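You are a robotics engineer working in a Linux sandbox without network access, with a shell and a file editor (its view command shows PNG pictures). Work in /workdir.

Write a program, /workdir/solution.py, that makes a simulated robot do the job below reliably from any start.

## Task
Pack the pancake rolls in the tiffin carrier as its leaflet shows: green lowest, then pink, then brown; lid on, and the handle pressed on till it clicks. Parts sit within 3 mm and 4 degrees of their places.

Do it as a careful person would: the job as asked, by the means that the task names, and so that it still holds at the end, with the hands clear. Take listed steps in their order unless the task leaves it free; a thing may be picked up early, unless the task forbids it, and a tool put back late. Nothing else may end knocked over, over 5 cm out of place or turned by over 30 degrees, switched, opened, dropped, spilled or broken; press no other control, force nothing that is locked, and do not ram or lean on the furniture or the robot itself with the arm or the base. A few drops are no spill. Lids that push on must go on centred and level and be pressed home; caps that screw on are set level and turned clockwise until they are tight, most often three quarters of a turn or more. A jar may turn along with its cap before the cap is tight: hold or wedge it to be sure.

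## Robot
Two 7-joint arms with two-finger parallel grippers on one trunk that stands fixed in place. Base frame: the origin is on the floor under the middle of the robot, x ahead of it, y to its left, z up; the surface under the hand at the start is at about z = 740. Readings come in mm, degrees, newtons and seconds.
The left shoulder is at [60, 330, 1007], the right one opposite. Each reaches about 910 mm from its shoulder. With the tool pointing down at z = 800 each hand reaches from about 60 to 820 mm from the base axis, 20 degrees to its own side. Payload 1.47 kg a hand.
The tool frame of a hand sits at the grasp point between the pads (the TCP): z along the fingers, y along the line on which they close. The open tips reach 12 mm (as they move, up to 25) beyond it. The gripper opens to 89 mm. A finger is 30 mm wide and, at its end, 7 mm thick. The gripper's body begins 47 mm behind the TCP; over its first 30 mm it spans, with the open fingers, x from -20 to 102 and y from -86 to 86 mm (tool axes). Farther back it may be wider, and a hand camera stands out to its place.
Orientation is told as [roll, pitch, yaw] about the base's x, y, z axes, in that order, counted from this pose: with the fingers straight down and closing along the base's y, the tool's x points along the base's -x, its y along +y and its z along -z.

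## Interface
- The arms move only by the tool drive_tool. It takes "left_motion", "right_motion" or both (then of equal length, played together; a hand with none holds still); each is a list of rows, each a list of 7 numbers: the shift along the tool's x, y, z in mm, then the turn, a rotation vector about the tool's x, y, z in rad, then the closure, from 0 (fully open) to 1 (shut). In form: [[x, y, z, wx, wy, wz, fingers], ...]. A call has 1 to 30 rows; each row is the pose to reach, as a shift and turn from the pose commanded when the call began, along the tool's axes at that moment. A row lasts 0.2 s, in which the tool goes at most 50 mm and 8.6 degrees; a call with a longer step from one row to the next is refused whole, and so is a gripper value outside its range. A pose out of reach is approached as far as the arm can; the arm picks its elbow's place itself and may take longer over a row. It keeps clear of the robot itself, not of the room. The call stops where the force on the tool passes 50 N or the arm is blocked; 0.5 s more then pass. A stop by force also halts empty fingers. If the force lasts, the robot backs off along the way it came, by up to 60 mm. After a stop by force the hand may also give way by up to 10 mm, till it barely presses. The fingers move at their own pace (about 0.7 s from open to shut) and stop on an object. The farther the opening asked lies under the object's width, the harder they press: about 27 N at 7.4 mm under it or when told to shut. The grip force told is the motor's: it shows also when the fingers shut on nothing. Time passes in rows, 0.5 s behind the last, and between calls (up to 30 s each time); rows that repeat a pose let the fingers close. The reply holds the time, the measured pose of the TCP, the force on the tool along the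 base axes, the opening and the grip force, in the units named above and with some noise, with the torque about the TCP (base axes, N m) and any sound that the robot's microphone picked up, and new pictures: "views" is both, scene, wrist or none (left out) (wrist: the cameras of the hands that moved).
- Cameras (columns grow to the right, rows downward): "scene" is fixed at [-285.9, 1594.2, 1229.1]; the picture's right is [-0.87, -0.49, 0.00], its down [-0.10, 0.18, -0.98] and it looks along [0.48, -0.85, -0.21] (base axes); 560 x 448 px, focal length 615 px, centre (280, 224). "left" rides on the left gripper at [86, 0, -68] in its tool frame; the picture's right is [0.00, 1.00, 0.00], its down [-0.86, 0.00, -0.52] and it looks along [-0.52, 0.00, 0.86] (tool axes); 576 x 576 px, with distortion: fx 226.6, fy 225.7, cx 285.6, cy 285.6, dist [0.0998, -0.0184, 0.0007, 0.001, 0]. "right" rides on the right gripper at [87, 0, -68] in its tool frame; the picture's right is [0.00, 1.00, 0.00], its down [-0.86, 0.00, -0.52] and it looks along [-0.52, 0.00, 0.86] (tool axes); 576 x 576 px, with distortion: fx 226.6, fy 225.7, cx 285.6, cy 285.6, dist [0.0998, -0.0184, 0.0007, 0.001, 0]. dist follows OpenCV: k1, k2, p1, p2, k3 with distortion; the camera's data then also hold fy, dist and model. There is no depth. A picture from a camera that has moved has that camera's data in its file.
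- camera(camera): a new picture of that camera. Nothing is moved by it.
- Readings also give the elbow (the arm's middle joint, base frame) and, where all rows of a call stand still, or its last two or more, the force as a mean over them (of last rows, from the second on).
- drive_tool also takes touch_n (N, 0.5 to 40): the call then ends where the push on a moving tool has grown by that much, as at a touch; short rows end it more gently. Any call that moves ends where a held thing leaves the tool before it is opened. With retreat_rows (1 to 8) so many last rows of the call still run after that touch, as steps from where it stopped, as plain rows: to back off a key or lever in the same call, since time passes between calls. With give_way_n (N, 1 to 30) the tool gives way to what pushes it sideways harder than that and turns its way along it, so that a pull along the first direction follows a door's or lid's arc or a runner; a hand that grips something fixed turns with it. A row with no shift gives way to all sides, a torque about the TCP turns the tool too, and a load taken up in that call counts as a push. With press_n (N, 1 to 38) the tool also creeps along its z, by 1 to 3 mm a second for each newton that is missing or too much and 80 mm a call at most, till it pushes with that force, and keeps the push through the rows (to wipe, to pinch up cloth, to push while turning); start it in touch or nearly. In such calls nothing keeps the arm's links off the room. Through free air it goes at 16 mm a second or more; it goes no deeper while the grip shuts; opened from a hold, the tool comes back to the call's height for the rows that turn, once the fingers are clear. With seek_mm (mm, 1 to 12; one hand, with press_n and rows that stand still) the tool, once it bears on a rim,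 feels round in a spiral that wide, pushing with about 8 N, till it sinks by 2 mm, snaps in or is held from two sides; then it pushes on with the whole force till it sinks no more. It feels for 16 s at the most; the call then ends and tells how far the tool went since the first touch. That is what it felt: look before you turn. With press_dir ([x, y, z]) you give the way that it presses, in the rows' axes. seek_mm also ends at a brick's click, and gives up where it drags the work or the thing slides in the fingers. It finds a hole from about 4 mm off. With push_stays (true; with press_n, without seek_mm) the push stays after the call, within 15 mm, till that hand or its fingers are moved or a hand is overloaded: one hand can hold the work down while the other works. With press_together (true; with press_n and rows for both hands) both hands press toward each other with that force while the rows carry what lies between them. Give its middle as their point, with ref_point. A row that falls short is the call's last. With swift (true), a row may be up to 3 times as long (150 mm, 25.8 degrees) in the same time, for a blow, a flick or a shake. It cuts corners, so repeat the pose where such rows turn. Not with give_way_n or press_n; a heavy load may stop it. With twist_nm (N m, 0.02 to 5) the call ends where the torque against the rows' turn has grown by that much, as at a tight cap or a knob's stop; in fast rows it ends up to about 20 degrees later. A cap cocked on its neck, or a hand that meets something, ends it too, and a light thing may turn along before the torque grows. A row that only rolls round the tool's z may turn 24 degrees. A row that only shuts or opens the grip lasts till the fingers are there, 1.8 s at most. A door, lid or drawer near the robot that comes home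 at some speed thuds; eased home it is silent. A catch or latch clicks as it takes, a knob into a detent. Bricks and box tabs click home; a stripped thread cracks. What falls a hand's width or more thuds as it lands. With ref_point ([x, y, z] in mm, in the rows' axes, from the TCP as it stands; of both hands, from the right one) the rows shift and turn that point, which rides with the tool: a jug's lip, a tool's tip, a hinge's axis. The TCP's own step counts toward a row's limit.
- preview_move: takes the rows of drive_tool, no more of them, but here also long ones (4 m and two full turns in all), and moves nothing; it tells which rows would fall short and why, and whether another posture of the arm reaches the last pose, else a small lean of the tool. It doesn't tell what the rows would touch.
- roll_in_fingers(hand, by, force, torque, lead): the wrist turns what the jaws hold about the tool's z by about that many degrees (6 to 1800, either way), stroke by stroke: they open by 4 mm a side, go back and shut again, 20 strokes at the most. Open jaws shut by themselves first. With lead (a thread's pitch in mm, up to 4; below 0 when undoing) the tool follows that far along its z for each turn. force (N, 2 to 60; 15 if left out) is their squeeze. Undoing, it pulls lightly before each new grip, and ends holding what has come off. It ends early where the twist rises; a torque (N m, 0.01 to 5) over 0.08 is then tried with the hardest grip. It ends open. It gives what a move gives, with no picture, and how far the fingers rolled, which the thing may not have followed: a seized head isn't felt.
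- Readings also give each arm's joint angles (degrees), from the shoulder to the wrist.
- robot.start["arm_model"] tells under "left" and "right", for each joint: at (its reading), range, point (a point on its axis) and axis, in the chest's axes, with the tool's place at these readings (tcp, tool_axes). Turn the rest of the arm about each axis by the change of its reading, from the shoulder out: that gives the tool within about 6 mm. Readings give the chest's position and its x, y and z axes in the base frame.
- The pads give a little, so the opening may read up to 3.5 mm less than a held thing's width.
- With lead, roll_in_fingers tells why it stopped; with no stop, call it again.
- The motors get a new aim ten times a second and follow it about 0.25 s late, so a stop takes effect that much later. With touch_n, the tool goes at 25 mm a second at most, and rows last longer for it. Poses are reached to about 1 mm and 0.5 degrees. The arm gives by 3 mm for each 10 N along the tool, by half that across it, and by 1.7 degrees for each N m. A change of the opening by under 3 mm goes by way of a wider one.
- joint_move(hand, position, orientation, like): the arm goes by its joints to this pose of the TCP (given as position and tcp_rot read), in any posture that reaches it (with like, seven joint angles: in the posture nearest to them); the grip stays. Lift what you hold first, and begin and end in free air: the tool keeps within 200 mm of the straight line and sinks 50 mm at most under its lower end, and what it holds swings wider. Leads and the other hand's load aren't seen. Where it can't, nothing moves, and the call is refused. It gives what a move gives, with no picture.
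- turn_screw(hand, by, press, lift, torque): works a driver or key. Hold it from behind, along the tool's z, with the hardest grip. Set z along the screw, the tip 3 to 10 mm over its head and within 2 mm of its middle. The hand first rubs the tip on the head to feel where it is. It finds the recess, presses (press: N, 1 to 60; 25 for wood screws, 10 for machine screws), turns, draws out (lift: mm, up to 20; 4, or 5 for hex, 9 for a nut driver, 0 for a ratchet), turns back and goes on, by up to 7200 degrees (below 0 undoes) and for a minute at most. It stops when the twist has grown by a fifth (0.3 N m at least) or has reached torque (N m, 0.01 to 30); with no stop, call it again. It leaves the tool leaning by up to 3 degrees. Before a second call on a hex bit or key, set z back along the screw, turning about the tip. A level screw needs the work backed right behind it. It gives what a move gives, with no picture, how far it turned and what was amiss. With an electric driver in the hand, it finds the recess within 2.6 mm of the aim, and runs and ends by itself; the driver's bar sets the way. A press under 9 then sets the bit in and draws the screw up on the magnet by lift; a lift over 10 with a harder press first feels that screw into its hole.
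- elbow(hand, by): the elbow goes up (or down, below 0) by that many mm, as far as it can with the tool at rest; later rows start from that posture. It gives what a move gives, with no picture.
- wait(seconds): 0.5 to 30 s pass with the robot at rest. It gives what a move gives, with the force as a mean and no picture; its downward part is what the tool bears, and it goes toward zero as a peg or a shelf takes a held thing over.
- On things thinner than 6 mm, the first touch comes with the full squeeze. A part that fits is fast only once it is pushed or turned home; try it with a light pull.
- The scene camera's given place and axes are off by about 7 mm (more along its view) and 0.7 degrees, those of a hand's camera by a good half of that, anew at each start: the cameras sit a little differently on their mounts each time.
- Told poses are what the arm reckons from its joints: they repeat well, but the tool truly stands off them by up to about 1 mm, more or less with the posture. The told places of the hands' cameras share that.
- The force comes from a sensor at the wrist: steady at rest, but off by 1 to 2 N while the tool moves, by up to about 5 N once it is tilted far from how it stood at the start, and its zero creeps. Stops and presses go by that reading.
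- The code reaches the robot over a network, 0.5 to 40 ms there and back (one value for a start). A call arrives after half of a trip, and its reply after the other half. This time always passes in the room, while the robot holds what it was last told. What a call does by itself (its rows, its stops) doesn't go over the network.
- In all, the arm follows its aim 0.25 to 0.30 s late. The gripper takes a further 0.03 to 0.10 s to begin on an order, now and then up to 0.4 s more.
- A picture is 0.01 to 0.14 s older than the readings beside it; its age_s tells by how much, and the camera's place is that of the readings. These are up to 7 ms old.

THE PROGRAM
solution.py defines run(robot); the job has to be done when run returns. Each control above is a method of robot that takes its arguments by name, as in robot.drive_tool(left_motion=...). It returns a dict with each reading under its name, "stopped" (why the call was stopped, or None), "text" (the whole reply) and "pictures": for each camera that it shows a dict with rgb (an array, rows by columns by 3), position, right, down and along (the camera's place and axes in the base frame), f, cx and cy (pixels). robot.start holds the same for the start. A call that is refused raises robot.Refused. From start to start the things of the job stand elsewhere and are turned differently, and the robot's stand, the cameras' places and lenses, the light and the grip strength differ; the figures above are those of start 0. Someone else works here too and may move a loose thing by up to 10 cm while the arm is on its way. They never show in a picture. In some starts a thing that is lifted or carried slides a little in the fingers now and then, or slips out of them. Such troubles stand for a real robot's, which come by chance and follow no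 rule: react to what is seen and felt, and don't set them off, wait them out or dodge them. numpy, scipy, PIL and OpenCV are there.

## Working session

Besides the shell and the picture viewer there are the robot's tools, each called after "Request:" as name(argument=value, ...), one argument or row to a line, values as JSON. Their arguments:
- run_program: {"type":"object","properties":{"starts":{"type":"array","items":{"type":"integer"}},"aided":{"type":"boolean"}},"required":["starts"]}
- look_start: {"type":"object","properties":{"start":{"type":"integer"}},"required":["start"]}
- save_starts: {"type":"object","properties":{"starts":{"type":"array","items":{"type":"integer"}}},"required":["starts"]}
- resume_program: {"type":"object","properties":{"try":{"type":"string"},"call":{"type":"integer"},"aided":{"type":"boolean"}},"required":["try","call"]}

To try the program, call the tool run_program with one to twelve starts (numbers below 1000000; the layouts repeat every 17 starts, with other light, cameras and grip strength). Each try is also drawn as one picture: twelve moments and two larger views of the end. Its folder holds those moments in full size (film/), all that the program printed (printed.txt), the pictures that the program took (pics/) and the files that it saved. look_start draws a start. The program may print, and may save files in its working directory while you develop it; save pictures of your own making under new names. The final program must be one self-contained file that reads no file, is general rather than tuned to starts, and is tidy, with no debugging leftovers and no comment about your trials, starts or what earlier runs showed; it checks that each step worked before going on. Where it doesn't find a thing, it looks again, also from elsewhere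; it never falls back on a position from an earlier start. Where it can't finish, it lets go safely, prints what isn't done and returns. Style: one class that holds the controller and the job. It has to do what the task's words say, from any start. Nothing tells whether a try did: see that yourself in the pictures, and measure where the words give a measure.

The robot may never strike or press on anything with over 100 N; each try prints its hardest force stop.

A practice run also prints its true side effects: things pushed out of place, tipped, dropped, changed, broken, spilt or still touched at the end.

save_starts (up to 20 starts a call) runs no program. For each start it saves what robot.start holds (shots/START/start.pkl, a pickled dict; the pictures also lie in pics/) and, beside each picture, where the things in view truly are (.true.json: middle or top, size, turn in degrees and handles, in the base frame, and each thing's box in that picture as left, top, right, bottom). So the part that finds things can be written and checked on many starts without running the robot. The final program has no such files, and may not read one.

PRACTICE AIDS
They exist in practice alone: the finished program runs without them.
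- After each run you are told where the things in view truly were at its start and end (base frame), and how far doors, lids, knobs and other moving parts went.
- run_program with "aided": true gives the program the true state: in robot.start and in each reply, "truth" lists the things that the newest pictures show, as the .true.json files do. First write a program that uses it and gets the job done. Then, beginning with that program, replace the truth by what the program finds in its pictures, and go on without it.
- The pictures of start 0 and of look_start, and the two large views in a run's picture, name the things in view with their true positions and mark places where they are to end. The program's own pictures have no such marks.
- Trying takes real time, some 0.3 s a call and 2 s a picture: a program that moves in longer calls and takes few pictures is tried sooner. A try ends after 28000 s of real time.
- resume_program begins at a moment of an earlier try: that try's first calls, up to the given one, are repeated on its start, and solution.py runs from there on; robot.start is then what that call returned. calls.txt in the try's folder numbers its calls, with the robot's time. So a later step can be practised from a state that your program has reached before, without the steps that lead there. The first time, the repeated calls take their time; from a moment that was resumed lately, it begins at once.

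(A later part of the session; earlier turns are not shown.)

View /tmp/a.png

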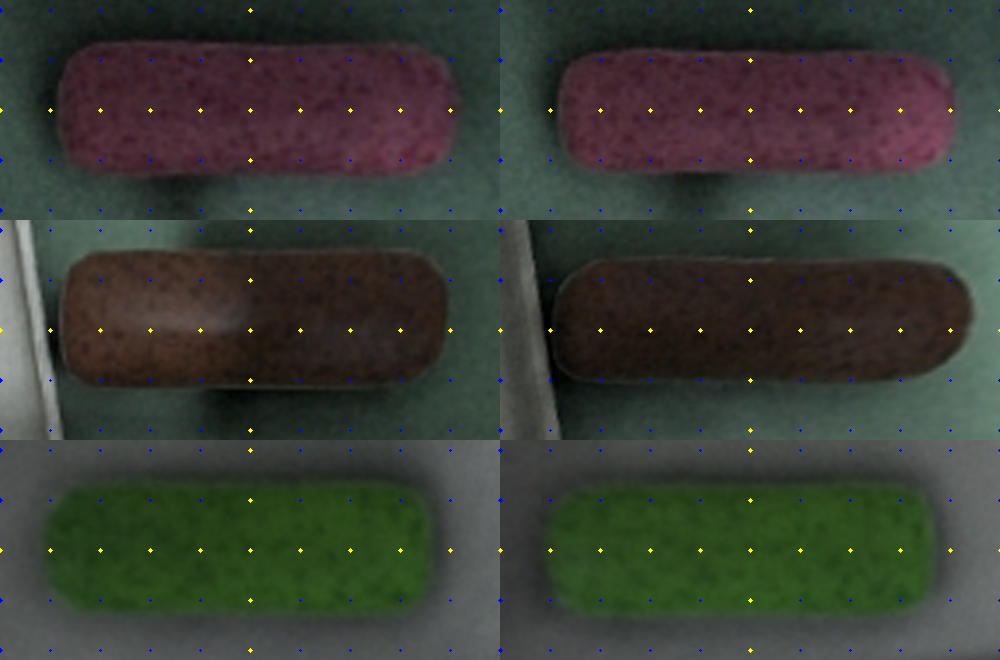

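```bash
cd /workdir && ls && wc -l src/*.py && cat src/10_head.py src/20_parts.py src/30_core.py
```

```text
ba.py
base.py
calib.py
collect.py
dev.py
ed.py
exp.py
extra.py
geo.py
gm.py
he0_left.npy
he0_right.npy
kin.py
kin2.py
lab.py
lf.sh
lg.sh
meas.py
mont.py
pics
plansim.py
resume.py
runs
shots
show.py
solution.py
src
st.py
start0
survey.py
t1.py
t2.py
t3.py
t4.py
t5.py
t6.py
t7.py
t8.py
x1.py
  205 src/10_head.py
  147 src/20_parts.py
  224 src/30_core.py
   76 src/40_look.py
  196 src/50_find.py
  156 src/60_watch.py
  218 src/70_handle.py
  128 src/80_job.py
 1350 total
"""Packs pancake rolls into a tiffin carrier with two arms and their hand cameras.

The leaflet's order is kept: tin, three green rolls, tin, three pink, tin, three brown, lid, handle.
Lengths are in mm, angles in degrees, and poses are 4 x 4 matrices in the base frame.
"""
import itertools
from contextlib import suppress
from functools import lru_cache, partial
from types import SimpleNamespace

import cv2
import numpy as np
from numpy.linalg import inv, norm
from scipy.optimize import least_squares
from scipy.spatial.transform import Rotation

# The robot.
SIDE = {"left": 1, "right": -1}
SHOULDER = {hand: np.array([60.0, 330.0 * side, 1007.0]) for hand, side in SIDE.items()}
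PARKED = {hand: np.array([340.0, 360.0 * side, 1047.0]) for hand, side in SIDE.items()}
OTHER = {"left": "right", "right": "left"}
FINGERS_DOWN = np.diag([-1.0, 1.0, -1.0])
FULL_OPENING = 89.0
CAMERA_IN_TOOL = np.array([86.0, 0.0, -68.0])
UPPER_ARM, FOREARM, WRIST_OFFSET, HAND_LENGTH = 298.0, 351.0, 76.0, 247.0
ELBOW_SWING = 33.0
HOVER = 60.0
UP = np.array([0.0, 0.0, 1.0])

# The room, counted from the table's far right corner.
TABLE_Z = 740.0
WALL_GAP = 8.0
SHELF_DEPTH, SHELF_HEIGHT = 180.0, 485.0

# The parts. A part's x axis is its long one. Its origin is under its middle, but a roll's is in its middle.
TRAY_FLOOR = 4.0
BASE_HEIGHT = 5.0
POST_RADIUS = 80.8
POST_HEIGHT = 180.0
TIN_HEIGHT = 45.0
TIN_FLOOR = 4.0
LUG_HEIGHT = 41.0
BEDS, BED_PITCH = (-1, 1, 0), 42.0
ROLL_MIDDLE = 12.0
LID_PLUG = 7.0
GRIP_HEIGHT = 58.5
SOCKET_DEPTH = 18.0
LEAFLET_LEAN = 24.0
OVER_POSTS = TABLE_Z + POST_HEIGHT + 12
LAYERS = ("green", "pink", "brown")

# How far a believed pose may be off, along and about a part's own axes.
RESTING = (8, 8, 1, 0.3, 0.3, 8)
LOOSE = (4, 4, 3, 3, 3, 4)
FALLEN = (8, 8, 10, 0.5, 12, 8)
PINCHED = (6, 0.5, 3, 0.3, 6, 0.2)

# The places of the table that are searched.
MAP_STEP = 2.5
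MAP = np.stack(np.meshgrid(np.arange(180, 1150, MAP_STEP), np.arange(-750, 700, MAP_STEP), 0.0, indexing="ij"), -1)[:, :, 0]


def pose_of(position=(0, 0, 0), rotation=None, yaw=0.0):
    pose = np.eye(4)
    pose[:3, :3] = Rotation.from_euler("z", yaw, degrees=True).as_matrix() if rotation is None else rotation
    pose[:3, 3] = position
    return pose


def nudge(vector):
    """The pose made of a shift and a rotation vector."""
    return pose_of(vector[:3], Rotation.from_rotvec(vector[3:], degrees=True).as_matrix())


def shifted(pose, offset):
    return pose_of(pose[:3, 3] + offset, pose[:3, :3])


def backed_off(tool, distance):
    return shifted(tool, -distance * tool[:3, 2])


def upright(pose):
    return pose_of(pose[:3, 3], yaw=yaw_of(pose))


def among(thing, things):
    return any(thing is other for other in things)


def apply(pose, points):
    return np.asarray(points, float) @ pose[:3, :3].T + pose[:3, 3]


def unit(vectors):
    return vectors / np.maximum(norm(vectors, axis=-1, keepdims=True), 1e-9)


def wrap(angle, period=360.0):
    return (angle + period / 2) % period - period / 2


def bearing(vector):
    return np.degrees(np.arctan2(vector[1], vector[0]))


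def yaw_of(pose):
    return bearing(pose[:, 0])


def tilt_of(pose):
    return np.degrees(np.arccos(np.clip(pose[2, 2], -1, 1)))


def gap(first, second):
    """Distance and angle between two poses."""
    turn = Rotation.from_matrix(first[:3, :3].T @ second[:3, :3])
    return norm(first[:3, 3] - second[:3, 3]), np.degrees(turn.magnitude())


def attitude(azimuth, lean=0.0, tilt=0.0):
    """Tool axes with the camera toward the azimuth, the hand leant to the left of it and tilted away from it."""
    return Rotation.from_euler("ZXY", [azimuth + 180, lean, tilt], degrees=True).as_matrix() @ FINGERS_DOWN


def ring(radius, z, count=72):
    angles = np.linspace(0, 2 * np.pi, count, endpoint=False)
    return np.c_[radius * np.cos(angles), radius * np.sin(angles), np.full(count, z)]


def block(*values):
    """All combinations of the values, one in each row."""
    return np.array(list(itertools.product(*values)), float)


def fingertip(opening):
    """How far the fingertips reach beyond the TCP."""
    return np.sqrt(55.0 ** 2 - (opening / 2 - 9) ** 2) - 29.8


@lru_cache(maxsize=None)
def hand_shape(opening):
    """Points on each convex piece of a hand, in the tool frame. A piece joins two sections (x, x, y, y, z)."""
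    y, tip = opening / 2, fingertip(opening)
    finger = [((-13, 13, y, y + 6.5, tip), (-15.5, 15.5, y, y + 7, tip - 3), 5),
              ((-15.5, 15.5, y, y + 7, tip - 3), (-15.5, 15.5, y, y + 7, tip - 40), 7),
              ((-9, 9, y + 7, y + 13.5, tip - 11), (-9, 9, y + 7, y + 13.5, tip - 45), 7),
              ((-15, 15, y + 3, y + 17.5, tip - 42), (-15, 15, 13, 28, -70), 9),
              ((-6, 6, y + 10, y + 18, tip - 49), (-6, 6, y + 20, y + 51, tip - 69), 9),
              ((-6, 6, y + 20, y + 51, tip - 69), (-6, 6, 40, 55, -80), 13)]
    body = [((-24, 28, -52, 52, -52), (-37, 37, -48, 48, -150), 14),
            ((-58, -35, -17, 17, -82), (-58, -35, -17, 17, -120), 14),
            ((72, 104, -14, 14, -66), (72, 108, -14, 14, -100), 14),
            ((70, 82, -6, 6, -88), (35, 45, -6, 6, -127), 14),
            ((-40, 40, -50, 50, -150), (-48, 48, -48, 48, -295), 18)]

    def surface(first, last, step):
        first, last = np.array(first, float), np.array(last, float)
        extent = np.maximum(first[[1, 3]] - first[[0, 2]], last[[1, 3]] - last[[0, 2]])
        grid = block(*(np.linspace(0, 1, int(size / step) + 2) for size in (*extent, abs(last - first).max())))
        u, v, w = grid[((grid == 0) | (grid == 1)).any(axis=1)].T
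        x0, x1, y0, y1, z = (first + np.outer(w, last - first)).T
        return np.c_[x0 + u * (x1 - x0), y0 + v * (y1 - y0), z]

    fingers = [surface(*piece) * [1, side, 1] for piece in finger for side in (1, -1)]
    return SimpleNamespace(fingers=fingers, points=np.vstack(fingers + [surface(*piece) for piece in body]))


def project(view, points):
    """Pixels of base-frame points. Those outside the lens's field land off the picture."""
    local = (np.asarray(points, float) - view.camera[:3, 3]) @ view.camera[:3, :3]
    flat = local[..., :2] / np.maximum(local[..., 2:], 1e-6)
    flat = flat / np.maximum(norm(flat, axis=-1, keepdims=True) / 2.0, 1.0)
    x, y = flat[..., 0], flat[..., 1]
    k1, k2, p1, p2, k3 = view.distortion
    r2 = x * x + y * y
    radial = 1 + r2 * (k1 + r2 * (k2 + r2 * k3))
    bent = np.stack([x * radial + 2 * p1 * x * y + p2 * (r2 + 2 * x * x),
                     y * radial + 2 * p2 * x * y + p1 * (r2 + 2 * y * y)], axis=-1)
    return bent * view.lens[[0, 1], [0, 1]] + view.lens[:2, 2]


def sight_lines(view, pixels):
    """Directions of pixels in the camera's own axes."""
    pixels = np.asarray(pixels, float).reshape(-1, 1, 2)
    flat = cv2.undistortPointsIter(pixels, view.lens, view.distortion, None, None, (3, 30, 1e-4)).reshape(-1, 2)
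    return unit(np.c_[flat, np.ones(len(flat))])


def on_level(view, pixels, z):
    """The points at height z that the pixels show."""
    lines, eye = sight_lines(view, pixels) @ view.camera[:3, :3].T, view.camera[:3, 3]
    return eye + lines * (z - eye[2]) / np.minimum(lines[:, 2:], -0.02)


def sample(image, pixels):
    """Image values at pixels, and zero outside of it."""
    grid = np.asarray(pixels, np.float32).reshape(len(pixels), -1, 2)
    return cv2.remap(image, grid, None, cv2.INTER_LINEAR).reshape(pixels.shape[:-1] + image.shape[2:])


def blur(image, sigma):
    return cv2.GaussianBlur(image, (0, 0), sigma)




def lathe(*profile):
    return np.vstack([ring(radius, z, 48) for radius, z in profile])


def roll_skin():
    section = ring(1, 0, 32)[:, :2]
    section = np.sign(section) * abs(section) ** 0.86 * [13.0, 12.3]
    profile = ((27.7, 1.0), (33.3, 0.9), (36.0, 0.7), (37.3, 0.4))
    return np.vstack([np.c_[np.full(32, end * x), section * scale] for x, scale in profile for end in (1, -1)])


def both(points, colour="", thickness=0.0):
    """An outline and its twin across the middle of the part."""
    return [(np.multiply(points, [side, side, 1]), colour, thickness) for side in (1, -1)]


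def part(patch, solids, outlines, count=1, stance=(0, 0, 0, 0, 0, 0), openings=None):
    """The model of a kind of part.

    patch: colour, height and size (or diameter) of what shows best from above.
    solids: spans of |x|, |y| and z (or of radius and z) and the rounding of the blocks that it is made of.
    outlines: points, colour and thickness of the convex pieces whose edges show in pictures.
    stance: its pose at rest, from the floor under the patch.
    openings: of the fingers, to go round it, to hold it, as they then read, and to let it go.
    """
    skin = np.vstack([points for points, _, _ in outlines])
    radius = max(norm([xs[1], ys[1] if ys else 0, zs[1]]) for xs, ys, zs, _ in solids)
    corners = np.vstack([block((-xs[1], xs[1]), (-(ys or xs)[1], (ys or xs)[1]), zs) for xs, ys, zs, _ in solids])
    return SimpleNamespace(patch=patch, solids=solids, outlines=outlines, count=count, stance=nudge(np.array(stance)),
                           openings=openings, skin=skin, radius=radius, corners=corners)


def tray(length, width, colour):
    x, y = length / 2, width / 2
    return part(patch=(colour, 8, (length, width)),
                solids=[((-x, x), (-y, y), (-20, TRAY_FLOOR), 0), ((x - 8, x), (-y, y), (0, 12), 2),
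                        ((-x, x), (y - 8, y), (0, 12), 2)],
                outlines=[(block((-x, x), (-y, y), [11]), colour, 0)])


PARTS = {
    "red tray": tray(360, 350, "red"),
    "white tray": tray(320, 310, "grey"),
    "frame": part(
        patch=("grey", BASE_HEIGHT, (140,)),
        solids=[((-70, 70), None, (0, BASE_HEIGHT), 0), ((79, 82.6), (-8, 8), (0, POST_HEIGHT), 0)],
        outlines=[(ring(70.5, BASE_HEIGHT), "grey", 0), *both(block((70, 82.5), (-8, 8), [4]), "grey"),
                  *both(np.vstack([block((79.5, 82.4), (-8, 8), (0, 172)), block((80, 82), (-3, 3), [POST_HEIGHT])]))]),
    "leaflet": part(
        patch=("grey", 5, (420, 40)), stance=(0, -15, 0, -LEAFLET_LEAN, 0, 0),
        solids=[((-210, 210), (-6, 6), (0, 297), 0)],
        outlines=[(block(x, [-6], z), "", 0) for x, z in (((-210, 210), [0]), ([-210], (0, 120)), ([210], (0, 120)))]),
    "tin": part(
        count=3, patch=("leaf", TIN_FLOOR + 3, (126,)), openings=(24, 0, 6, 16),
        solids=[((-68, 68), None, (0, TIN_FLOOR), 0), ((68.4, 71.4), None, (0, TIN_HEIGHT), 1),
                ((70, 87.5), (10.5, 13), (40, 42), 0), ((84.5, 87.5), (-13, 13), (40, 42), 0),
                ((16.5, 25.5), (-51, 51), (1, 12), 4.4)],
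        outlines=[(ring(70.1, 43.8), "dark", 1.2), (ring(70.1, 43.8), "light", -1.2), (ring(65.2, TIN_FLOOR), "leaf", 0),
                  *both(block((70.5, 87), (-13.2, 13.2), [41])), *both(block((70.8, 84.4), (-10.6, 10.6), [41]))]),
    "lid": part(
        patch=("black", 30, (25,)), openings=(45, 0, 25, 40),
        solids=[((-73.5, 73.5), None, (4, 11), 3), ((-12, 12), None, (0, 36), 2)],
        outlines=[(ring(71.8, 11.5), "light", 0), (ring(72, 9), "dark", 1.3),
                  (lathe((12, 21.5), (12, 35), (10.5, 36)), "dark", 0)]),
    "handle": part(
        patch=("brown", GRIP_HEIGHT, (90, 20)), openings=(42, 0, 20.5, 38),
        solids=[((-45, 45), (-10, 10), (48.5, 68.5), 9), ((74.7, 86.3), (-12.3, 12.3), (0, 22), 0),
                ((40, 62), (-3, 3), (54, 61.5), 3), ((65, 73), (-3, 3), (44, 52), 3), ((76, 84), (-3, 3), (20, 42), 3)],
        outlines=[(lathe((8.3, -44.7), (10.3, -42.6), (10.3, 42.6), (8.3, 44.7))[:, ::-1] + GRIP_HEIGHT * UP, "brown", 0),
                  *both([[57.5, 0, GRIP_HEIGHT], [81, 0, 37.4]], thickness=3.1),
                  *both(block((74.8, 86), (-12.2, 12.2), (0, 22)))]),
    **{colour: part(
        count=3, patch=(colour, 14, (75, 28)), stance=(0, 0, ROLL_MIDDLE, 0, 0, 0), openings=(36, 24.3, 24.8, 29.2),
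        solids=[((-37.5, 37.5), (-13.5, 13.5), (-12, 12), 11)],
        outlines=[(roll_skin(), colour, 0)]) for colour in LAYERS},
}

# Spans of log(red / green), log(blue / green) and log(brightness), counted from the table's own.
COLOURS = {
    "table": ((-0.14, 0.09), (-0.16, 0.09), (-1.6, 1)),
    "grey": ((0.11, 0.33), (0.0, 0.3), (-0.9, 2)),
    "black": ((-0.2, 0.35), (0.05, 0.5), (-5, -0.9)),
    "red": ((0.8, 2), (-0.3, 0.2), (-2.5, 1)),
    "leaf": ((-0.9, -0.03), (-0.9, -0.16), (-2.8, -0.2)),
    "green": ((-0.7, 0.1), (-2, -0.4), (-2, 1)),
    "pink": ((0.42, 1.2), (0.18, 0.6), (-1.6, 1)),
    "brown": ((0.33, 0.9), (-0.5, 0.14), (-2.6, 0.5)),
}


def distance_to(thing, points):
    """Signed distances from base-frame points to a part."""
    x, y, z = np.moveaxis((points - thing.pose[:3, 3]) @ thing.pose[:3, :3], -1, 0)
    nearest = np.inf
    for xs, ys, zs, rounding in PARTS[thing.kind].solids:
        spans = ((abs(x), xs), (abs(y), ys), (z, zs)) if ys else ((np.hypot(x, y), xs), (z, zs))
        beyond = np.array([np.maximum(low - value, value - high) + rounding for value, (low, high) in spans])
        nearest = np.minimum(nearest, norm(beyond.clip(0), axis=0) + beyond.max(axis=0).clip(None, 0) - rounding)
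    return nearest


def silhouette(points, eye, spacing):
    """Points along the outline of a convex piece as an eye sees it, with tangents and outward normals."""
    ahead = unit(points.mean(axis=0) - eye)
    right = unit(np.cross(ahead, [0.6, 0.8, 0.01]))
    flat = (points - eye) @ np.c_[right, np.cross(ahead, right)] / ((points - eye) @ ahead).clip(1)[:, None]
    corners = points[cv2.convexHull(flat.astype(np.float32), returnPoints=False)[:, 0]]
    sides = np.roll(corners, -1, axis=0) - corners
    ends = np.cumsum(norm(sides, axis=1))
    along = np.arange(spacing / 2, ends[-1], spacing)
    index = np.searchsorted(ends, along)
    tangents = unit(sides[index])
    outline = corners[index] + sides[index] - tangents * (ends[index] - along)[:, None]
    return outline, tangents, unit(np.cross(tangents, outline - eye))


@lru_cache(maxsize=None)
def grips(kind, cramped=False):
    """The ways to hold a part: the tool's pose in the part's frame, and how awkward that is."""
    def grip(point, azimuth, lean, tilt, depth, penalty=0.0):
        axes = attitude(azimuth, lean, tilt)
        return (pose_of(point + axes[:, 2] * (depth - fingertip(PARTS[kind].openings[2])), axes),
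                ((tilt - 14) / 28) ** 2 + (lean / 22) ** 2 + penalty)

    def roll_grip(azimuth, lean, tilt, shallow=0, off_middle=0):
        """The fingertips stay just off the floor, and what they cover of the roll's axis is centred."""
        depth = min(3.0, 11.5 - shallow - abs(lean) * 0.36 - abs(tilt) * 0.22)
        covered = np.clip(depth / np.tan(np.radians(abs(tilt) + 0.1)), -8, 15.5)
        ahead = (np.sign(tilt) * (15.5 - covered) / 2 + off_middle) * np.cos(np.radians(azimuth))
        return grip([ahead, 0, 0], azimuth, lean, tilt, depth, (shallow / 5) ** 2 + abs(off_middle) / 10)

    if kind == "tin":
        return [grip([0, 69.5 * side, TIN_HEIGHT - 24], azimuth, 0, tilt, 0)
                for side, azimuth, tilt in block((1, -1), (0, 180), (-12, -5, 3, 12, 20, 28, 35))]
    if kind == "lid":
        return [grip(27 * UP, azimuth, 0, tilt, 7 - tilt / 8)
                for azimuth, tilt in block(range(0, 360, 20), (5, 15, 25, 35, 45))]
    if kind == "handle":
        return [grip(GRIP_HEIGHT * UP, azimuth, lean, tilt, 12)
                for azimuth, lean, tilt in block((0, 180), range(-40, 41, 10), (-15, -5, 5, 15, 25, 35))]
    if cramped:
        ways = block((0, 180), range(-20, 21, 5), range(-24, 49, 12), (0, 3.5, 7), (-12, 0, 12))
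        return [roll_grip(*way) for way in ways if abs(way[1]) * 0.36 + way[3] < 11]
    leans, tilts = (-18, -15, -7, 0, 7, 15, 18), (-22, -10, 0, 10, 19, 25, 31, 37)
    return [roll_grip(*way) for way in block((0, 180), leans, tilts)]


class TiffinPacker:
    """The controller of both arms and the packing job.

    One hand works at a time while the other is parked. An attempt that goes wrong raises RuntimeError and is made anew.
    """

    def __init__(self, robot):
        self.robot = robot
        self.state = robot.start
        self.hand = "left"
        self.opening = {hand: FULL_OPENING for hand in SIDE}
        self.mount = {hand: np.eye(4) for hand in SIDE}
        self.table_colour = {}
        self.on_table = np.zeros(MAP.shape[:2], bool)
        self.corner = MAP[-1, 0] + TABLE_Z * UP
        self.things = [SimpleNamespace(kind=kind, pose=None) for kind in PARTS for _ in range(PARTS[kind].count)]
        self.frame = self.of_kind("frame")[0]
        self.stack = [self.frame]
        self.packed_rolls = []
        self.load = None
        self.in_hand = np.eye(4)
        self.errand = None
        self.unchecked = None
        self.attempts = {hand: [] for hand in SIDE}
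        self.sounds = []

    def of_kind(self, kind):
        return [thing for thing in self.things if thing.kind == kind]

    def others(self, *these):
        """The parts whose places are known, but for these."""
        return [thing for thing in self.things if thing.pose is not None and not among(thing, these)]

    # ---------------------------------------------------------------- moving

    @property
    def tool(self):
        """The measured pose of the working hand."""
        turn = Rotation.from_euler("xyz", self.reading("tcp_rot"), degrees=True)
        return pose_of(self.reading("position"), turn.as_matrix() @ FINGERS_DOWN)

    def reading(self, name):
        return self.state[f"{self.hand}_{name}"]

    def drive(self, poses, **options):
        """Plays one row for each pose, and tells why the call stopped, if it did."""
        back, closure = inv(self.tool), 1 - self.opening[self.hand] / FULL_OPENING
        steps = [back @ pose for pose in poses]
        rows = [np.r_[step[:3, 3], Rotation.from_matrix(step[:3, :3]).as_rotvec(), closure].tolist() for step in steps]
        self.state = self.robot.drive_tool(**{f"{self.hand}_motion": rows}, **options)
        self.sounds += [line for line in self.state["text"].splitlines() if line.startswith("heard")]
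        if self.load:
            self.load.pose = self.tool @ self.in_hand
        return self.state["stopped"]

    def coordinates(self, pose):
        """Position and attitude angles, with the azimuth counted so that the wrist never crosses its end stop."""
        azimuth, lean, tilt = Rotation.from_matrix(pose[:3, :3] @ FINGERS_DOWN).as_euler("ZXY", degrees=True)
        ahead = bearing(pose[:3, 3] - SHOULDER[self.hand]) + 15 * SIDE[self.hand]
        return np.r_[pose[:3, 3], ahead + wrap(azimuth - 180 - ahead), lean, tilt]

    def between(self, waypoints, step):
        """Poses along straight legs, a row apart."""
        poses = []
        for start, end in zip(waypoints, waypoints[1:]):
            start, end = self.coordinates(start), self.coordinates(end)
            change = abs(end - start)
            count = int(np.ceil(max(norm(change[:3]) / step, (change[3] + norm(change[4:])) / 7.5)))
            poses += [pose_of(at[:3], attitude(*at[3:])) for at in np.linspace(start, end, count + 1)[1:]]
        return poses

    def move(self, *waypoints, step=35.0, **options):
        """Goes straight through the waypoints, and tells why it stopped short, if it did."""
        poses = self.between([self.tool, *waypoints], step) + [waypoints[-1]]
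        while poses:
            count = self.mind_elbow(poses[:30]) if step > 20 else 30
            stopped = self.drive(poses[:count], **options)
            if stopped and "left the tool" in stopped and not self.load:
                return self.move(*waypoints, step=step, **options)
            if stopped:
                return stopped
            poses = poses[count:]
        return None

    def links(self, joints):
        """A point on each joint's axis, the axes and the tool's pose, for joint angles of the working arm."""
        model, points, axes = self.robot.start["arm_model"][self.hand], [], []
        link = pose_of(self.robot.start["chest position"])
        for angle, point, axis in zip(np.subtract(joints, model["at"]), model["point"], model["axis"]):
            points.append(apply(link, point))
            axes.append(link[:3, :3] @ axis)
            turn = Rotation.from_rotvec(np.multiply(axis, angle), degrees=True).as_matrix()
            link = link @ pose_of(point - turn @ point, turn)
        return np.array(points), np.array(axes), link @ pose_of(model["tcp"], np.transpose(model["tool_axes"]))

    def swing(self, joints):
        """How far the elbow is swung inward, and how far it has to rise to get nearer to its usual swing."""
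        shoulder, _, _, elbow, wrist, _, _ = self.links(joints)[0]
        inward = unit(np.cross(wrist - shoulder, UP))
        upward = unit(np.cross(inward, wrist - shoulder))
        offset = [(elbow - shoulder) @ upward, (elbow - shoulder) @ inward * SIDE[self.hand]]
        wanted = np.radians(ELBOW_SWING) if offset[1] > 0 else 0.0
        return bearing(offset), (norm(offset) * np.cos(wanted) - offset[0]) * upward[2]

    def mind_elbow(self, poses):
        """Keeps the elbow inward, off the side wall. Tells through how many of the poses it will stay there."""
        swing, rise = self.swing(self.reading("joint angles"))
        if abs(swing - ELBOW_SWING) > 10 and abs(rise) > 5:
            self.state = self.robot.elbow(hand=self.hand, by=float(rise))
        joints = np.array(self.reading("joint angles"), float)
        allowed = max(18.0, abs(self.swing(joints)[0] - ELBOW_SWING) + 4)
        for count, pose in enumerate(poses):
            points, axes, tool = self.links(joints)
            miss = np.r_[(pose - tool)[:3, 3], Rotation.from_matrix(pose[:3, :3] @ tool[:3, :3].T).as_rotvec()]
            jacobian = np.c_[np.cross(axes, tool[:3, 3] - points), axes].T
            joints += np.degrees(np.linalg.pinv(jacobian) @ miss)
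            if abs(self.swing(joints)[0] - ELBOW_SWING) > allowed:
                return max(count, 1)
        return len(poses)

    def set_opening(self, opening):
        """Moves the fingers alone."""
        self.opening[self.hand] = opening
        if self.drive([self.tool] * 2):
            self.drive([self.tool] * 2)

    @staticmethod
    def arm_at(tool, hand):
        """Where the elbow, the wrist and the back of the hand are for a pose of the tool."""
        axis, shoulder, swing = tool[:3, 2], SHOULDER[hand], np.radians(ELBOW_SWING * SIDE[hand])
        back, elbow = tool[:3, 3] - HAND_LENGTH * axis, shoulder + [50, -120 * SIDE[hand], 120]
        for _ in range(2):
            wrist = back - WRIST_OFFSET * unit(back - elbow - axis * ((back - elbow) @ axis))
            span, out = norm(wrist - shoulder), unit(wrist - shoulder)
            bend = np.arccos(np.clip((UPPER_ARM ** 2 + span ** 2 - FOREARM ** 2) / (2 * UPPER_ARM * span), -1, 1))
            aside = unit(np.cos(swing) * (UP - out * out[2]) + np.sin(swing) * np.array([out[1], -out[0], 0]))
            elbow = shoulder + UPPER_ARM * (np.cos(bend) * out + np.sin(bend) * aside)
        return elbow, wrist, back

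    def strain(self, tool, hand):
        """How hard a pose is for an arm while the other is parked: zero when easy, and one at the limit."""
        elbow, wrist, back = self.arm_at(tool, hand)
        span = norm(wrist - SHOULDER[hand])
        twist = np.degrees(np.arccos(np.clip(unit(back - wrist) @ tool[:3, 0], -1, 1)))
        kink = np.degrees(np.arctan2(unit(back - wrist) @ (wrist - elbow), tool[:3, 2] @ (wrist - elbow)))
        apart = norm((np.array([tool[:3, 3], back]) - PARKED[OTHER[hand]] - [30, 0, 0])[:, :2], axis=1).min()
        return max(0.0, (span - 590) / 50, (330 - span) / 70, (twist - 100) / 50, (40 - kink) / 25, (320 - apart) / 100)

    def room_for(self, points, *ignored):
        """The least distance from points to the table, the walls, the shelf and the parts, up to 40 mm."""
        x, y, z = (points - self.corner).T
        shelf = np.hypot((-SHELF_DEPTH - x).clip(0), (SHELF_HEIGHT - z).clip(0))
        least = min(40.0, z.min(), WALL_GAP - x.max(), WALL_GAP + y.min(), shelf.min() - 10)
        for thing in self.others(*ignored):
            corners = apply(thing.pose, PARTS[thing.kind].corners)
            near = points[points[:, 2] < corners[:, 2].max() + abs(least)]
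            near = near[((near > corners.min(axis=0) - abs(least)) & (near < corners.max(axis=0) + abs(least))).all(axis=1)]
            if len(near):
                least = min(least, distance_to(thing, near).min())
        return least

    def hand_points(self, tools, hand, opening, stride=1):
        """Points on the hand and under the forearm, at each of the poses."""
        points = []
        for tool in tools:
            elbow, wrist, _ = self.arm_at(tool, hand)
            forearm = np.linspace(wrist, elbow, 8)[:, None] + 55 * np.vstack([np.eye(3), -np.eye(3)])
            points += [apply(tool, hand_shape(round(opening)).points[::stride]), forearm.reshape(-1, 3)]
        return np.vstack(points)

    def free_room(self, tools):
        """The room that the working hand and its load have at these poses; negative if one is out of reach."""
        strain = max(self.strain(tool, self.hand) for tool in tools)
        if strain > 1.2:
            return -100 * strain
        opening = max(self.opening[self.hand], self.reading("grip_width"))
        load = [apply(tool @ self.in_hand, PARTS[self.load.kind].skin[::2]) for tool in tools] if self.load else []
        return self.room_for(np.vstack([self.hand_points(tools, self.hand, opening, 3), *load]), self.load)

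    def headroom(self, tool):
        """How far the hand and its load are above the posts at a pose."""
        points = [hand_shape(round(self.opening[self.hand])).points]
        points += [apply(self.in_hand, PARTS[self.load.kind].skin)] if self.load else []
        return apply(tool, np.vstack(points))[:, 2].min() - OVER_POSTS

    def travel(self, goal):
        """Goes to a pose by an arch over the posts, wherever they may stand by now, and feels its way down."""
        def raised(pose, extra, pull):
            inward = unit((SHOULDER[self.hand] - pose[:3, 3]) * [1, 1, 0])
            return shifted(pose, max(extra - self.headroom(pose), 0) * UP + pull * inward)

        start, best, most = self.tool, None, -np.inf
        wanted = min(15.0, self.free_room([start]) - 2, self.free_room([goal]) - 2)
        for extra, first, second in sorted(block((0, 40), (0, 40, 80), (0, 40, 80)), key=sum):
            arch = [raised(start, extra, first), raised(goal, extra, second)]
            room = self.free_room(self.between([start, *arch, goal], 25) + [goal])
            if room > most + 1:
                best, most = arch, room
            if room >= wanted:
                break
        if most < min(wanted, 1.0):
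            raise RuntimeError("the hand has no clear way")
        if self.headroom(goal) > -5:
            stopped = self.move(*best, goal)
        else:
            stopped = self.move(*best) or self.move(goal, step=25, touch_n=3)
        if stopped or gap(self.tool, goal)[0] > 8:
            raise RuntimeError("the hand was stopped on its way")

    def park(self):
        self.travel(pose_of(PARKED[self.hand], attitude(0)))

    def work_with(self, hand):
        if hand != self.hand:
            self.park()
            self.hand = hand

    def unwind(self):
        """Brings the arm by its joints into a posture with the elbow inward and the camera in front."""
        self.state = self.robot.joint_move(hand=self.hand, position=[540, 240 * SIDE[self.hand], TABLE_Z + 340],
                                           orientation=[0, 0, 180], like=[89, 16, -88, 97, 16, 82, 0])
        self.park()
```

```bash
cd /workdir && cat src/40_look.py src/50_find.py
```

```text
    # ---------------------------------------------------------------- looking

    def look(self):
        """A picture from the working hand, with a mask of the pixels that the hand leaves free."""
        picture = self.robot.camera(camera=self.hand)["pictures"][self.hand]
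        axes = np.array([picture["right"], picture["down"], picture["along"]], float).T
        told = pose_of(picture["position"], Rotation.from_matrix(axes).as_matrix())
        lens = np.array([[picture["f"], 0, picture["cx"]], [0, picture.get("fy", picture["f"]), picture["cy"]],
                         [0, 0, 1]])
        view = SimpleNamespace(hand=self.hand, rgb=np.asarray(picture["rgb"], np.float32), told=told, lens=lens,
                               distortion=np.array(picture.get("dist", np.zeros(5)), float), tool=self.tool,
                               opening=round(self.state[f"{self.hand}_grip_width"]))
        self.place_camera(view)
        return view

    def place_camera(self, view):
        view.camera = view.told @ self.mount[view.hand]
        hidden = np.zeros(view.rgb.shape[:2], np.uint8)
        for piece in hand_shape(view.opening).fingers:
            cv2.fillConvexPoly(hidden, cv2.convexHull(project(view, apply(view.tool, piece)).astype(np.int32)), 1)
        hidden[int(project(view, apply(view.tool, [28, 0, -48]))[1]):] = 1
        view.free = 1 - cv2.dilate(hidden, np.ones((9, 9), np.uint8)).astype(np.float32)

    def calibrate(self):
        """Turns the hand about its camera to learn how that sits on its mount. Gives the pictures taken."""
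        side, views = SIDE[self.hand], []
        for x, y, azimuth, lean, tilt in ((540, 220, -100, 0, 22), (580, 220, -30, 0, 3), (560, 200, 0, 0, 28),
                                          (585, 180, 0, 22, 22), (535, 180, 80, 0, 25), (530, 215, 10, -20, 20)):
            axes = attitude(azimuth * side, lean * side, tilt)
            self.move(pose_of([x, y * side, TABLE_Z + 345] - axes @ CAMERA_IN_TOOL, axes))
            views.append(self.look())
        lines, seen = self.track_corners(views[2], views)

        def misses(mount):
            cameras = np.array([view.told @ nudge(mount) for view in views])
            eyes, along = cameras[:, :3, 3], np.einsum("vij,vpj->vpi", cameras[:, :3, :3], lines)
            across = (np.eye(3) - along[..., None] * along[..., None, :]) * seen[..., None, None]
            points = np.linalg.solve(across.sum(0), np.einsum("vpij,vj->pi", across, eyes)[..., None])[..., 0]
            errors = (unit(points - eyes[:, None]) - along)[seen] * views[0].lens[0, 0]
            return np.r_[errors.ravel(), mount / [40, 40, 40, 4, 4, 4]]

        mount = np.zeros(6)
        for scale in (1.0, 0.2):
            mount = least_squares(misses, mount, loss="cauchy", f_scale=scale).x
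        self.mount[self.hand] = nudge(mount)
        for view in views:
            self.place_camera(view)
        return views

    @staticmethod
    def track_corners(first, views):
        """Sight lines of the first view's corners in all views, and where they were really found."""
        def texture(rgb):
            grey = np.log(blur(rgb.mean(axis=2), 0.8) + 15)
            return np.clip(128 + 220 * (grey - blur(grey, 5)), 0, 255).astype(np.uint8)

        def inner(free):
            return cv2.erode((free > 0.99).astype(np.uint8), np.ones((31, 31), np.uint8), borderValue=0)

        level, shape, template = TABLE_Z + 20, first.free.shape, texture(first.rgb)
        corners = cv2.goodFeaturesToTrack(template, 250, 0.02, 8, mask=inner(first.free), blockSize=7)
        if corners is None:
            raise RuntimeError("a hand camera shows nothing")
        ground = on_level(first, np.indices(shape)[::-1].transpose(1, 2, 0), level).reshape(*shape, 3)
        lines, seen = [], []
        for view in views:
            pixels = project(view, ground)
            warped = texture(sample(view.rgb, pixels))
            there, found, _ = cv2.calcOpticalFlowPyrLK(template, warped, corners, None, winSize=(15, 15), maxLevel=2)
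            back, _, _ = cv2.calcOpticalFlowPyrLK(warped, template, there, None, winSize=(15, 15), maxLevel=2)
            seen.append((found[:, 0] > 0) & (norm(back - corners, axis=2)[:, 0] < 0.3)
                        & (sample(inner(sample(view.free, pixels)), there[:, 0]) > 0))
            lines.append(sight_lines(view, project(view, on_level(first, there, level))))
        keep = np.sum(seen, axis=0) >= 4
        return np.array(lines)[:, keep], np.array(seen)[:, keep]


    # ---------------------------------------------------------------- finding parts

    @staticmethod
    def tints(rgb):
        logs = np.log(rgb + 6)
        return np.stack([logs[..., 0] - logs[..., 1], logs[..., 2] - logs[..., 1], np.log(rgb.mean(axis=-1) + 6)], -1)

    def learn_table_colour(self, views):
        tints = np.vstack([self.tints(blur(view.rgb, 1.5))[view.free > 0] for view in views])
        greenish = (tints[:, 0] < -0.1) & (tints[:, 0] > -0.45) & (tints[:, 1] > -0.35)
        self.table_colour[self.hand] = np.median(tints[greenish], axis=0)

    def likeness(self, rgb, colour, hand):
        """From 0 to 1, how well pixels of a hand's camera match a named colour."""
        tints, (low, high) = self.tints(rgb) - self.table_colour[hand], np.array(COLOURS[colour], np.float32).T
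        inside = np.minimum(tints - low, high - tints) / np.float32([0.1, 0.16, 0.4])
        return np.clip(0.5 + inside.min(axis=-1), 0, 1)

    @staticmethod
    def outline(thing, view, spacing=2.5):
        """Points, tangents, normals and colours of a part's edges in a view."""
        pieces = []
        for points, colour, thickness in PARTS[thing.kind].outlines:
            points, tangents, normals = silhouette(apply(thing.pose, points), view.camera[:3, 3], spacing)
            pieces.append((points + thickness * normals, tangents, normals, np.full(len(points), colour)))
        return [np.concatenate(column) for column in zip(*pieces)]

    def visible(self, points, view, thing):
        """Which points of a part show in a view, past the hand, the part itself and the other parts."""
        shown = sample(view.free, project(view, points)) > 0.99
        way = view.camera[:3, 3] - points
        steps = np.minimum(np.r_[4:70:2.0, 70:260:3.0], norm(way, axis=1)[:, None])
        probes = points[:, None] + unit(way)[:, None] * steps[..., None]
        screens = [thing] * (thing.kind not in LAYERS) + self.others(thing, self.load)
        if self.load and self.load is not thing:
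            screens.append(SimpleNamespace(kind=self.load.kind, pose=view.tool @ self.in_hand))
        for other in screens:
            near = shown[:, None] & (norm(probes - other.pose[:3, 3], axis=2) < PARTS[other.kind].radius)
            if near.any():
                near[near] = distance_to(other, probes[near]) < (-0.7 if other is thing else 0.5)
                shown &= ~near.any(axis=1)
        return shown

    def share_visible(self, thing, view):
        return self.visible(self.outline(thing, view, 8)[0], view, thing).mean()

    def edge_profiles(self, view, points, tangents, normals, colours, reach):
        """Edge strength across an outline, in half pixels to either side, and the size of a pixel there."""
        centres = project(view, points)
        along = unit(project(view, points + 0.1 * tangents) - centres)
        outward = (project(view, points + 0.1 * normals) - centres) * 10
        outward -= along * (outward * along).sum(axis=1, keepdims=True)
        steps = np.arange(-2 * reach - 5, 2 * reach + 6) / 2
        lines = centres[:, None] + unit(outward)[:, None] * steps[:, None]
        rgb = sum(sample(view.rgb, lines + along[:, None] * shift) for shift in (-2, -1, 0, 1, 2)) / 5
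        rgb = (rgb[:, :-2] + rgb[:, 1:-1] + rgb[:, 2:]) / 3
        inner, outer = rgb[:, :-8], rgb[:, 8:]
        strength = norm(rgb[:, 5:-3] - rgb[:, 3:-5], axis=2) / (rgb.mean(axis=(1, 2))[:, None] + 25)
        for colour in set(colours) - {""}:
            rows = colours == colour
            if colour in COLOURS:
                fall = self.likeness(inner[rows], colour, view.hand) - self.likeness(outer[rows], colour, view.hand)
                strength[rows] *= np.clip(2 * fall, 0, 1)
            else:
                strength[rows] *= (inner[rows].sum(axis=2) < outer[rows].sum(axis=2)) == (colour == "dark")
        strength *= sample(view.free, lines[:, 5:-5]) > 0.5
        return strength, 1 / np.maximum(norm(outward, axis=1), 1e-3)

    def match_edges(self, thing, view, reach):
        """For each visible outline point: how it moves with the part, and its edge's distance and strength."""
        edges = self.outline(thing, view)
        shown = self.visible(edges[0], view, thing)
        if not shown.any():
            return np.zeros((0, 6)), np.zeros(0), np.zeros(0)
        points, tangents, normals, colours = (column[shown] for column in edges)
        strength, pixel = self.edge_profiles(view, points, tangents, normals, colours, reach)
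        before, here, after = strength[:, :-2], strength[:, 1:-1], strength[:, 2:]
        offsets = (np.arange(1 - 2 * reach, 2 * reach)
                   + ((after - before) / np.maximum(4 * here - 2 * (after + before), 1e-6)).clip(-1, 1)) / 2
        peaks = (here > before) * (here >= after) * here ** 2 / (here ** 2 + 0.07 ** 2)
        best = np.arange(len(points)), (peaks * np.exp(-(offsets / reach) ** 2)).argmax(axis=1)
        local, facing = apply(inv(thing.pose), points), normals @ thing.pose[:3, :3]
        return np.c_[facing, np.radians(np.cross(local, facing))] / pixel[:, None], offsets[best], peaks[best]

    def fit(self, thing, views, freedom=RESTING, searches=(12, 8, 5, 3, 2, 2)):
        """Moves a part's pose onto the edges that the views show. Gives the share of its outline that is found.

        The freedom is how far off the pose may be, along and about the part's own axes.
        """
        prior, change, stiffness = thing.pose, np.zeros(6), 4 / np.square(freedom)
        fewest, found = 0.2 * len(self.outline(thing, views[0])[0]), 0.0
        for reach in searches:
            rows, misses, weights = map(np.concatenate, zip(*(self.match_edges(thing, view, reach) for view in views)))
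            step = np.zeros(6)
            for scale in (reach, reach / 2, reach / 4, reach / 4):
                trust = weights / (1 + ((misses - rows @ step) / scale) ** 2) ** 2
                step = np.linalg.solve(rows.T * trust @ rows + np.diag(stiffness),
                                       rows.T @ (trust * misses) - stiffness * change)
            change += step
            thing.pose = prior @ nudge(change)
            found = weights @ (abs(misses - rows @ step) < 1.3) / max(len(rows), fewest)
        return found

    def confirm(self, thing, views, freedom=RESTING, searches=(12, 8, 5, 3, 2, 2), enough=0.45):
        """How well the views show a part about where it is believed to be, or zero. Its pose is refined."""
        believed, results = thing.pose, []
        for reaches in (searches, (4, 3, 2, 2)):
            thing.pose = believed
            results.append((self.fit(thing, views, freedom, reaches), thing.pose))
            if results[-1][0] > 0.72:
                break
        found, pose = max(results, key=lambda result: result[0])
        thing.pose = pose if found > enough else believed
        return found if found > enough else 0.0

    def best_turn(self, thing, views):
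        """Turns a round part so that its lugs or posts lie on the strongest edges."""
        def score(pose):
            total = 0.0
            for view in views:
                edges = self.outline(SimpleNamespace(kind=thing.kind, pose=pose), view)
                outer = norm(apply(inv(pose), edges[0])[:, :2], axis=1) > 74
                strength = self.edge_profiles(view, *(column[outer] for column in edges), 2)[0].max(axis=1)
                total += np.sum(strength / (strength + 0.1))
            return total

        thing.pose = max((thing.pose @ pose_of(yaw=yaw) for yaw in range(-90, 90, 2)), key=score)

    def from_above(self, views, colour, level):
        """A map of how well each place at a height matches a colour; zero where no view shows it."""
        ground, total, seen = MAP + level * UP, 0, 0
        for view in views:
            pixels = project(view, ground)
            weight = sample(view.free, pixels) * (300 / norm(ground - view.camera[:3, 3], axis=2)) ** 4
            total = total + weight * sample(self.likeness(blur(view.rgb, 0.8), colour, view.hand), pixels)
            seen = seen + weight
        return (total / np.maximum(seen, 0.02)).astype(np.float32)

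    def find_table(self, views):
        """Finds the table, and its far right corner, by which the walls and the shelf are placed."""
        table = self.from_above(views, "table", TABLE_Z)
        rows, columns = (np.flatnonzero(table.sum(axis=axis) * MAP_STEP > 200) for axis in (1, 0))
        self.on_table[rows[0]:rows[-1], columns[0]:columns[-1]] = True
        self.corner = MAP[rows[-1], columns[0]] + TABLE_Z * UP

    def floor_under(self, place):
        """The height of the table or the tray at a place."""
        trays = [thing for thing in self.others() if "tray" in thing.kind]
        return TABLE_Z + TRAY_FLOOR * any(distance_to(thing, np.r_[place[:2], TABLE_Z]) < 0 for thing in trays)

    def candidates(self, kind, views, floor=None):
        """Poses at which the views show a part's patch of colour, the likeliest first."""
        colour, height, size = PARTS[kind].patch
        match = self.from_above(views, colour, (floor or TABLE_Z + 2) + height) * self.on_table
        for thing in self.others():
            if colour == "grey" == PARTS[thing.kind].patch[0] and thing.kind != kind:
                match *= distance_to(thing, MAP + (TABLE_Z + 2) * UP) > 2
        half = int(norm(size) / 2 / MAP_STEP) + 8
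        offsets = (np.indices((2 * half + 1,) * 2).transpose(1, 2, 0) - half) * MAP_STEP
        yaws = np.arange(-180, 0, min(10.0, 900 / size[0])) if len(size) == 2 else [0.0]
        scores, poses = [], []
        for yaw in yaws:
            local = abs(offsets @ pose_of(yaw=yaw)[:2, :2]) if len(size) == 2 else norm(offsets, axis=2)[..., None]
            beyond = (local - np.array(size) / 2).max(axis=2)
            inside, around = beyond < 0, (beyond > 2) & (beyond < 12)
            scores.append(cv2.filter2D(match, -1, inside / inside.sum() - around / around.sum()))
        score, turn = np.max(scores, axis=0), np.argmax(scores, axis=0)
        score *= MAP[..., 0] < self.corner[0] - 80
        while score.max() > 0.15 and len(poses) < PARTS[kind].count + 6:
            at = np.unravel_index(score.argmax(), score.shape)
            place = MAP[at] + (floor or self.floor_under(MAP[at])) * UP
            poses.append(pose_of(place, yaw=yaws[turn[at]]) @ PARTS[kind].stance)
            score[norm(MAP - MAP[at], axis=2) < np.clip(0.6 * size[0], 30, 60)] = 0
        return poses

    def identify(self, thing, poses, views):
        """Takes the pose that the part's outline bears out best and that no twin has. Tells whether there is one."""
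        def taken(pose):
            return any(distance_to(twin, pose[:3, 3]) < 4 for twin in self.others(thing) if twin.kind == thing.kind)

        chosen, most = None, 0.0
        for pose in itertools.filterfalse(taken, poses):
            thing.pose = pose
            best = sorted(views, key=lambda view: -self.share_visible(thing, view) / gap(view.camera, pose)[0])[:3]
            if self.share_visible(thing, best[0]) < 0.25:
                continue
            if thing.kind in ("frame", "tin") and self.fit(thing, best) > 0.2:
                self.best_turn(thing, best)
            found = self.confirm(thing, best, enough=0.5)
            if found > most + 0.1 and not taken(thing.pose):
                chosen, most = thing.pose, found
            if most > 0.7:
                break
        thing.pose = chosen
        return chosen is not None
```

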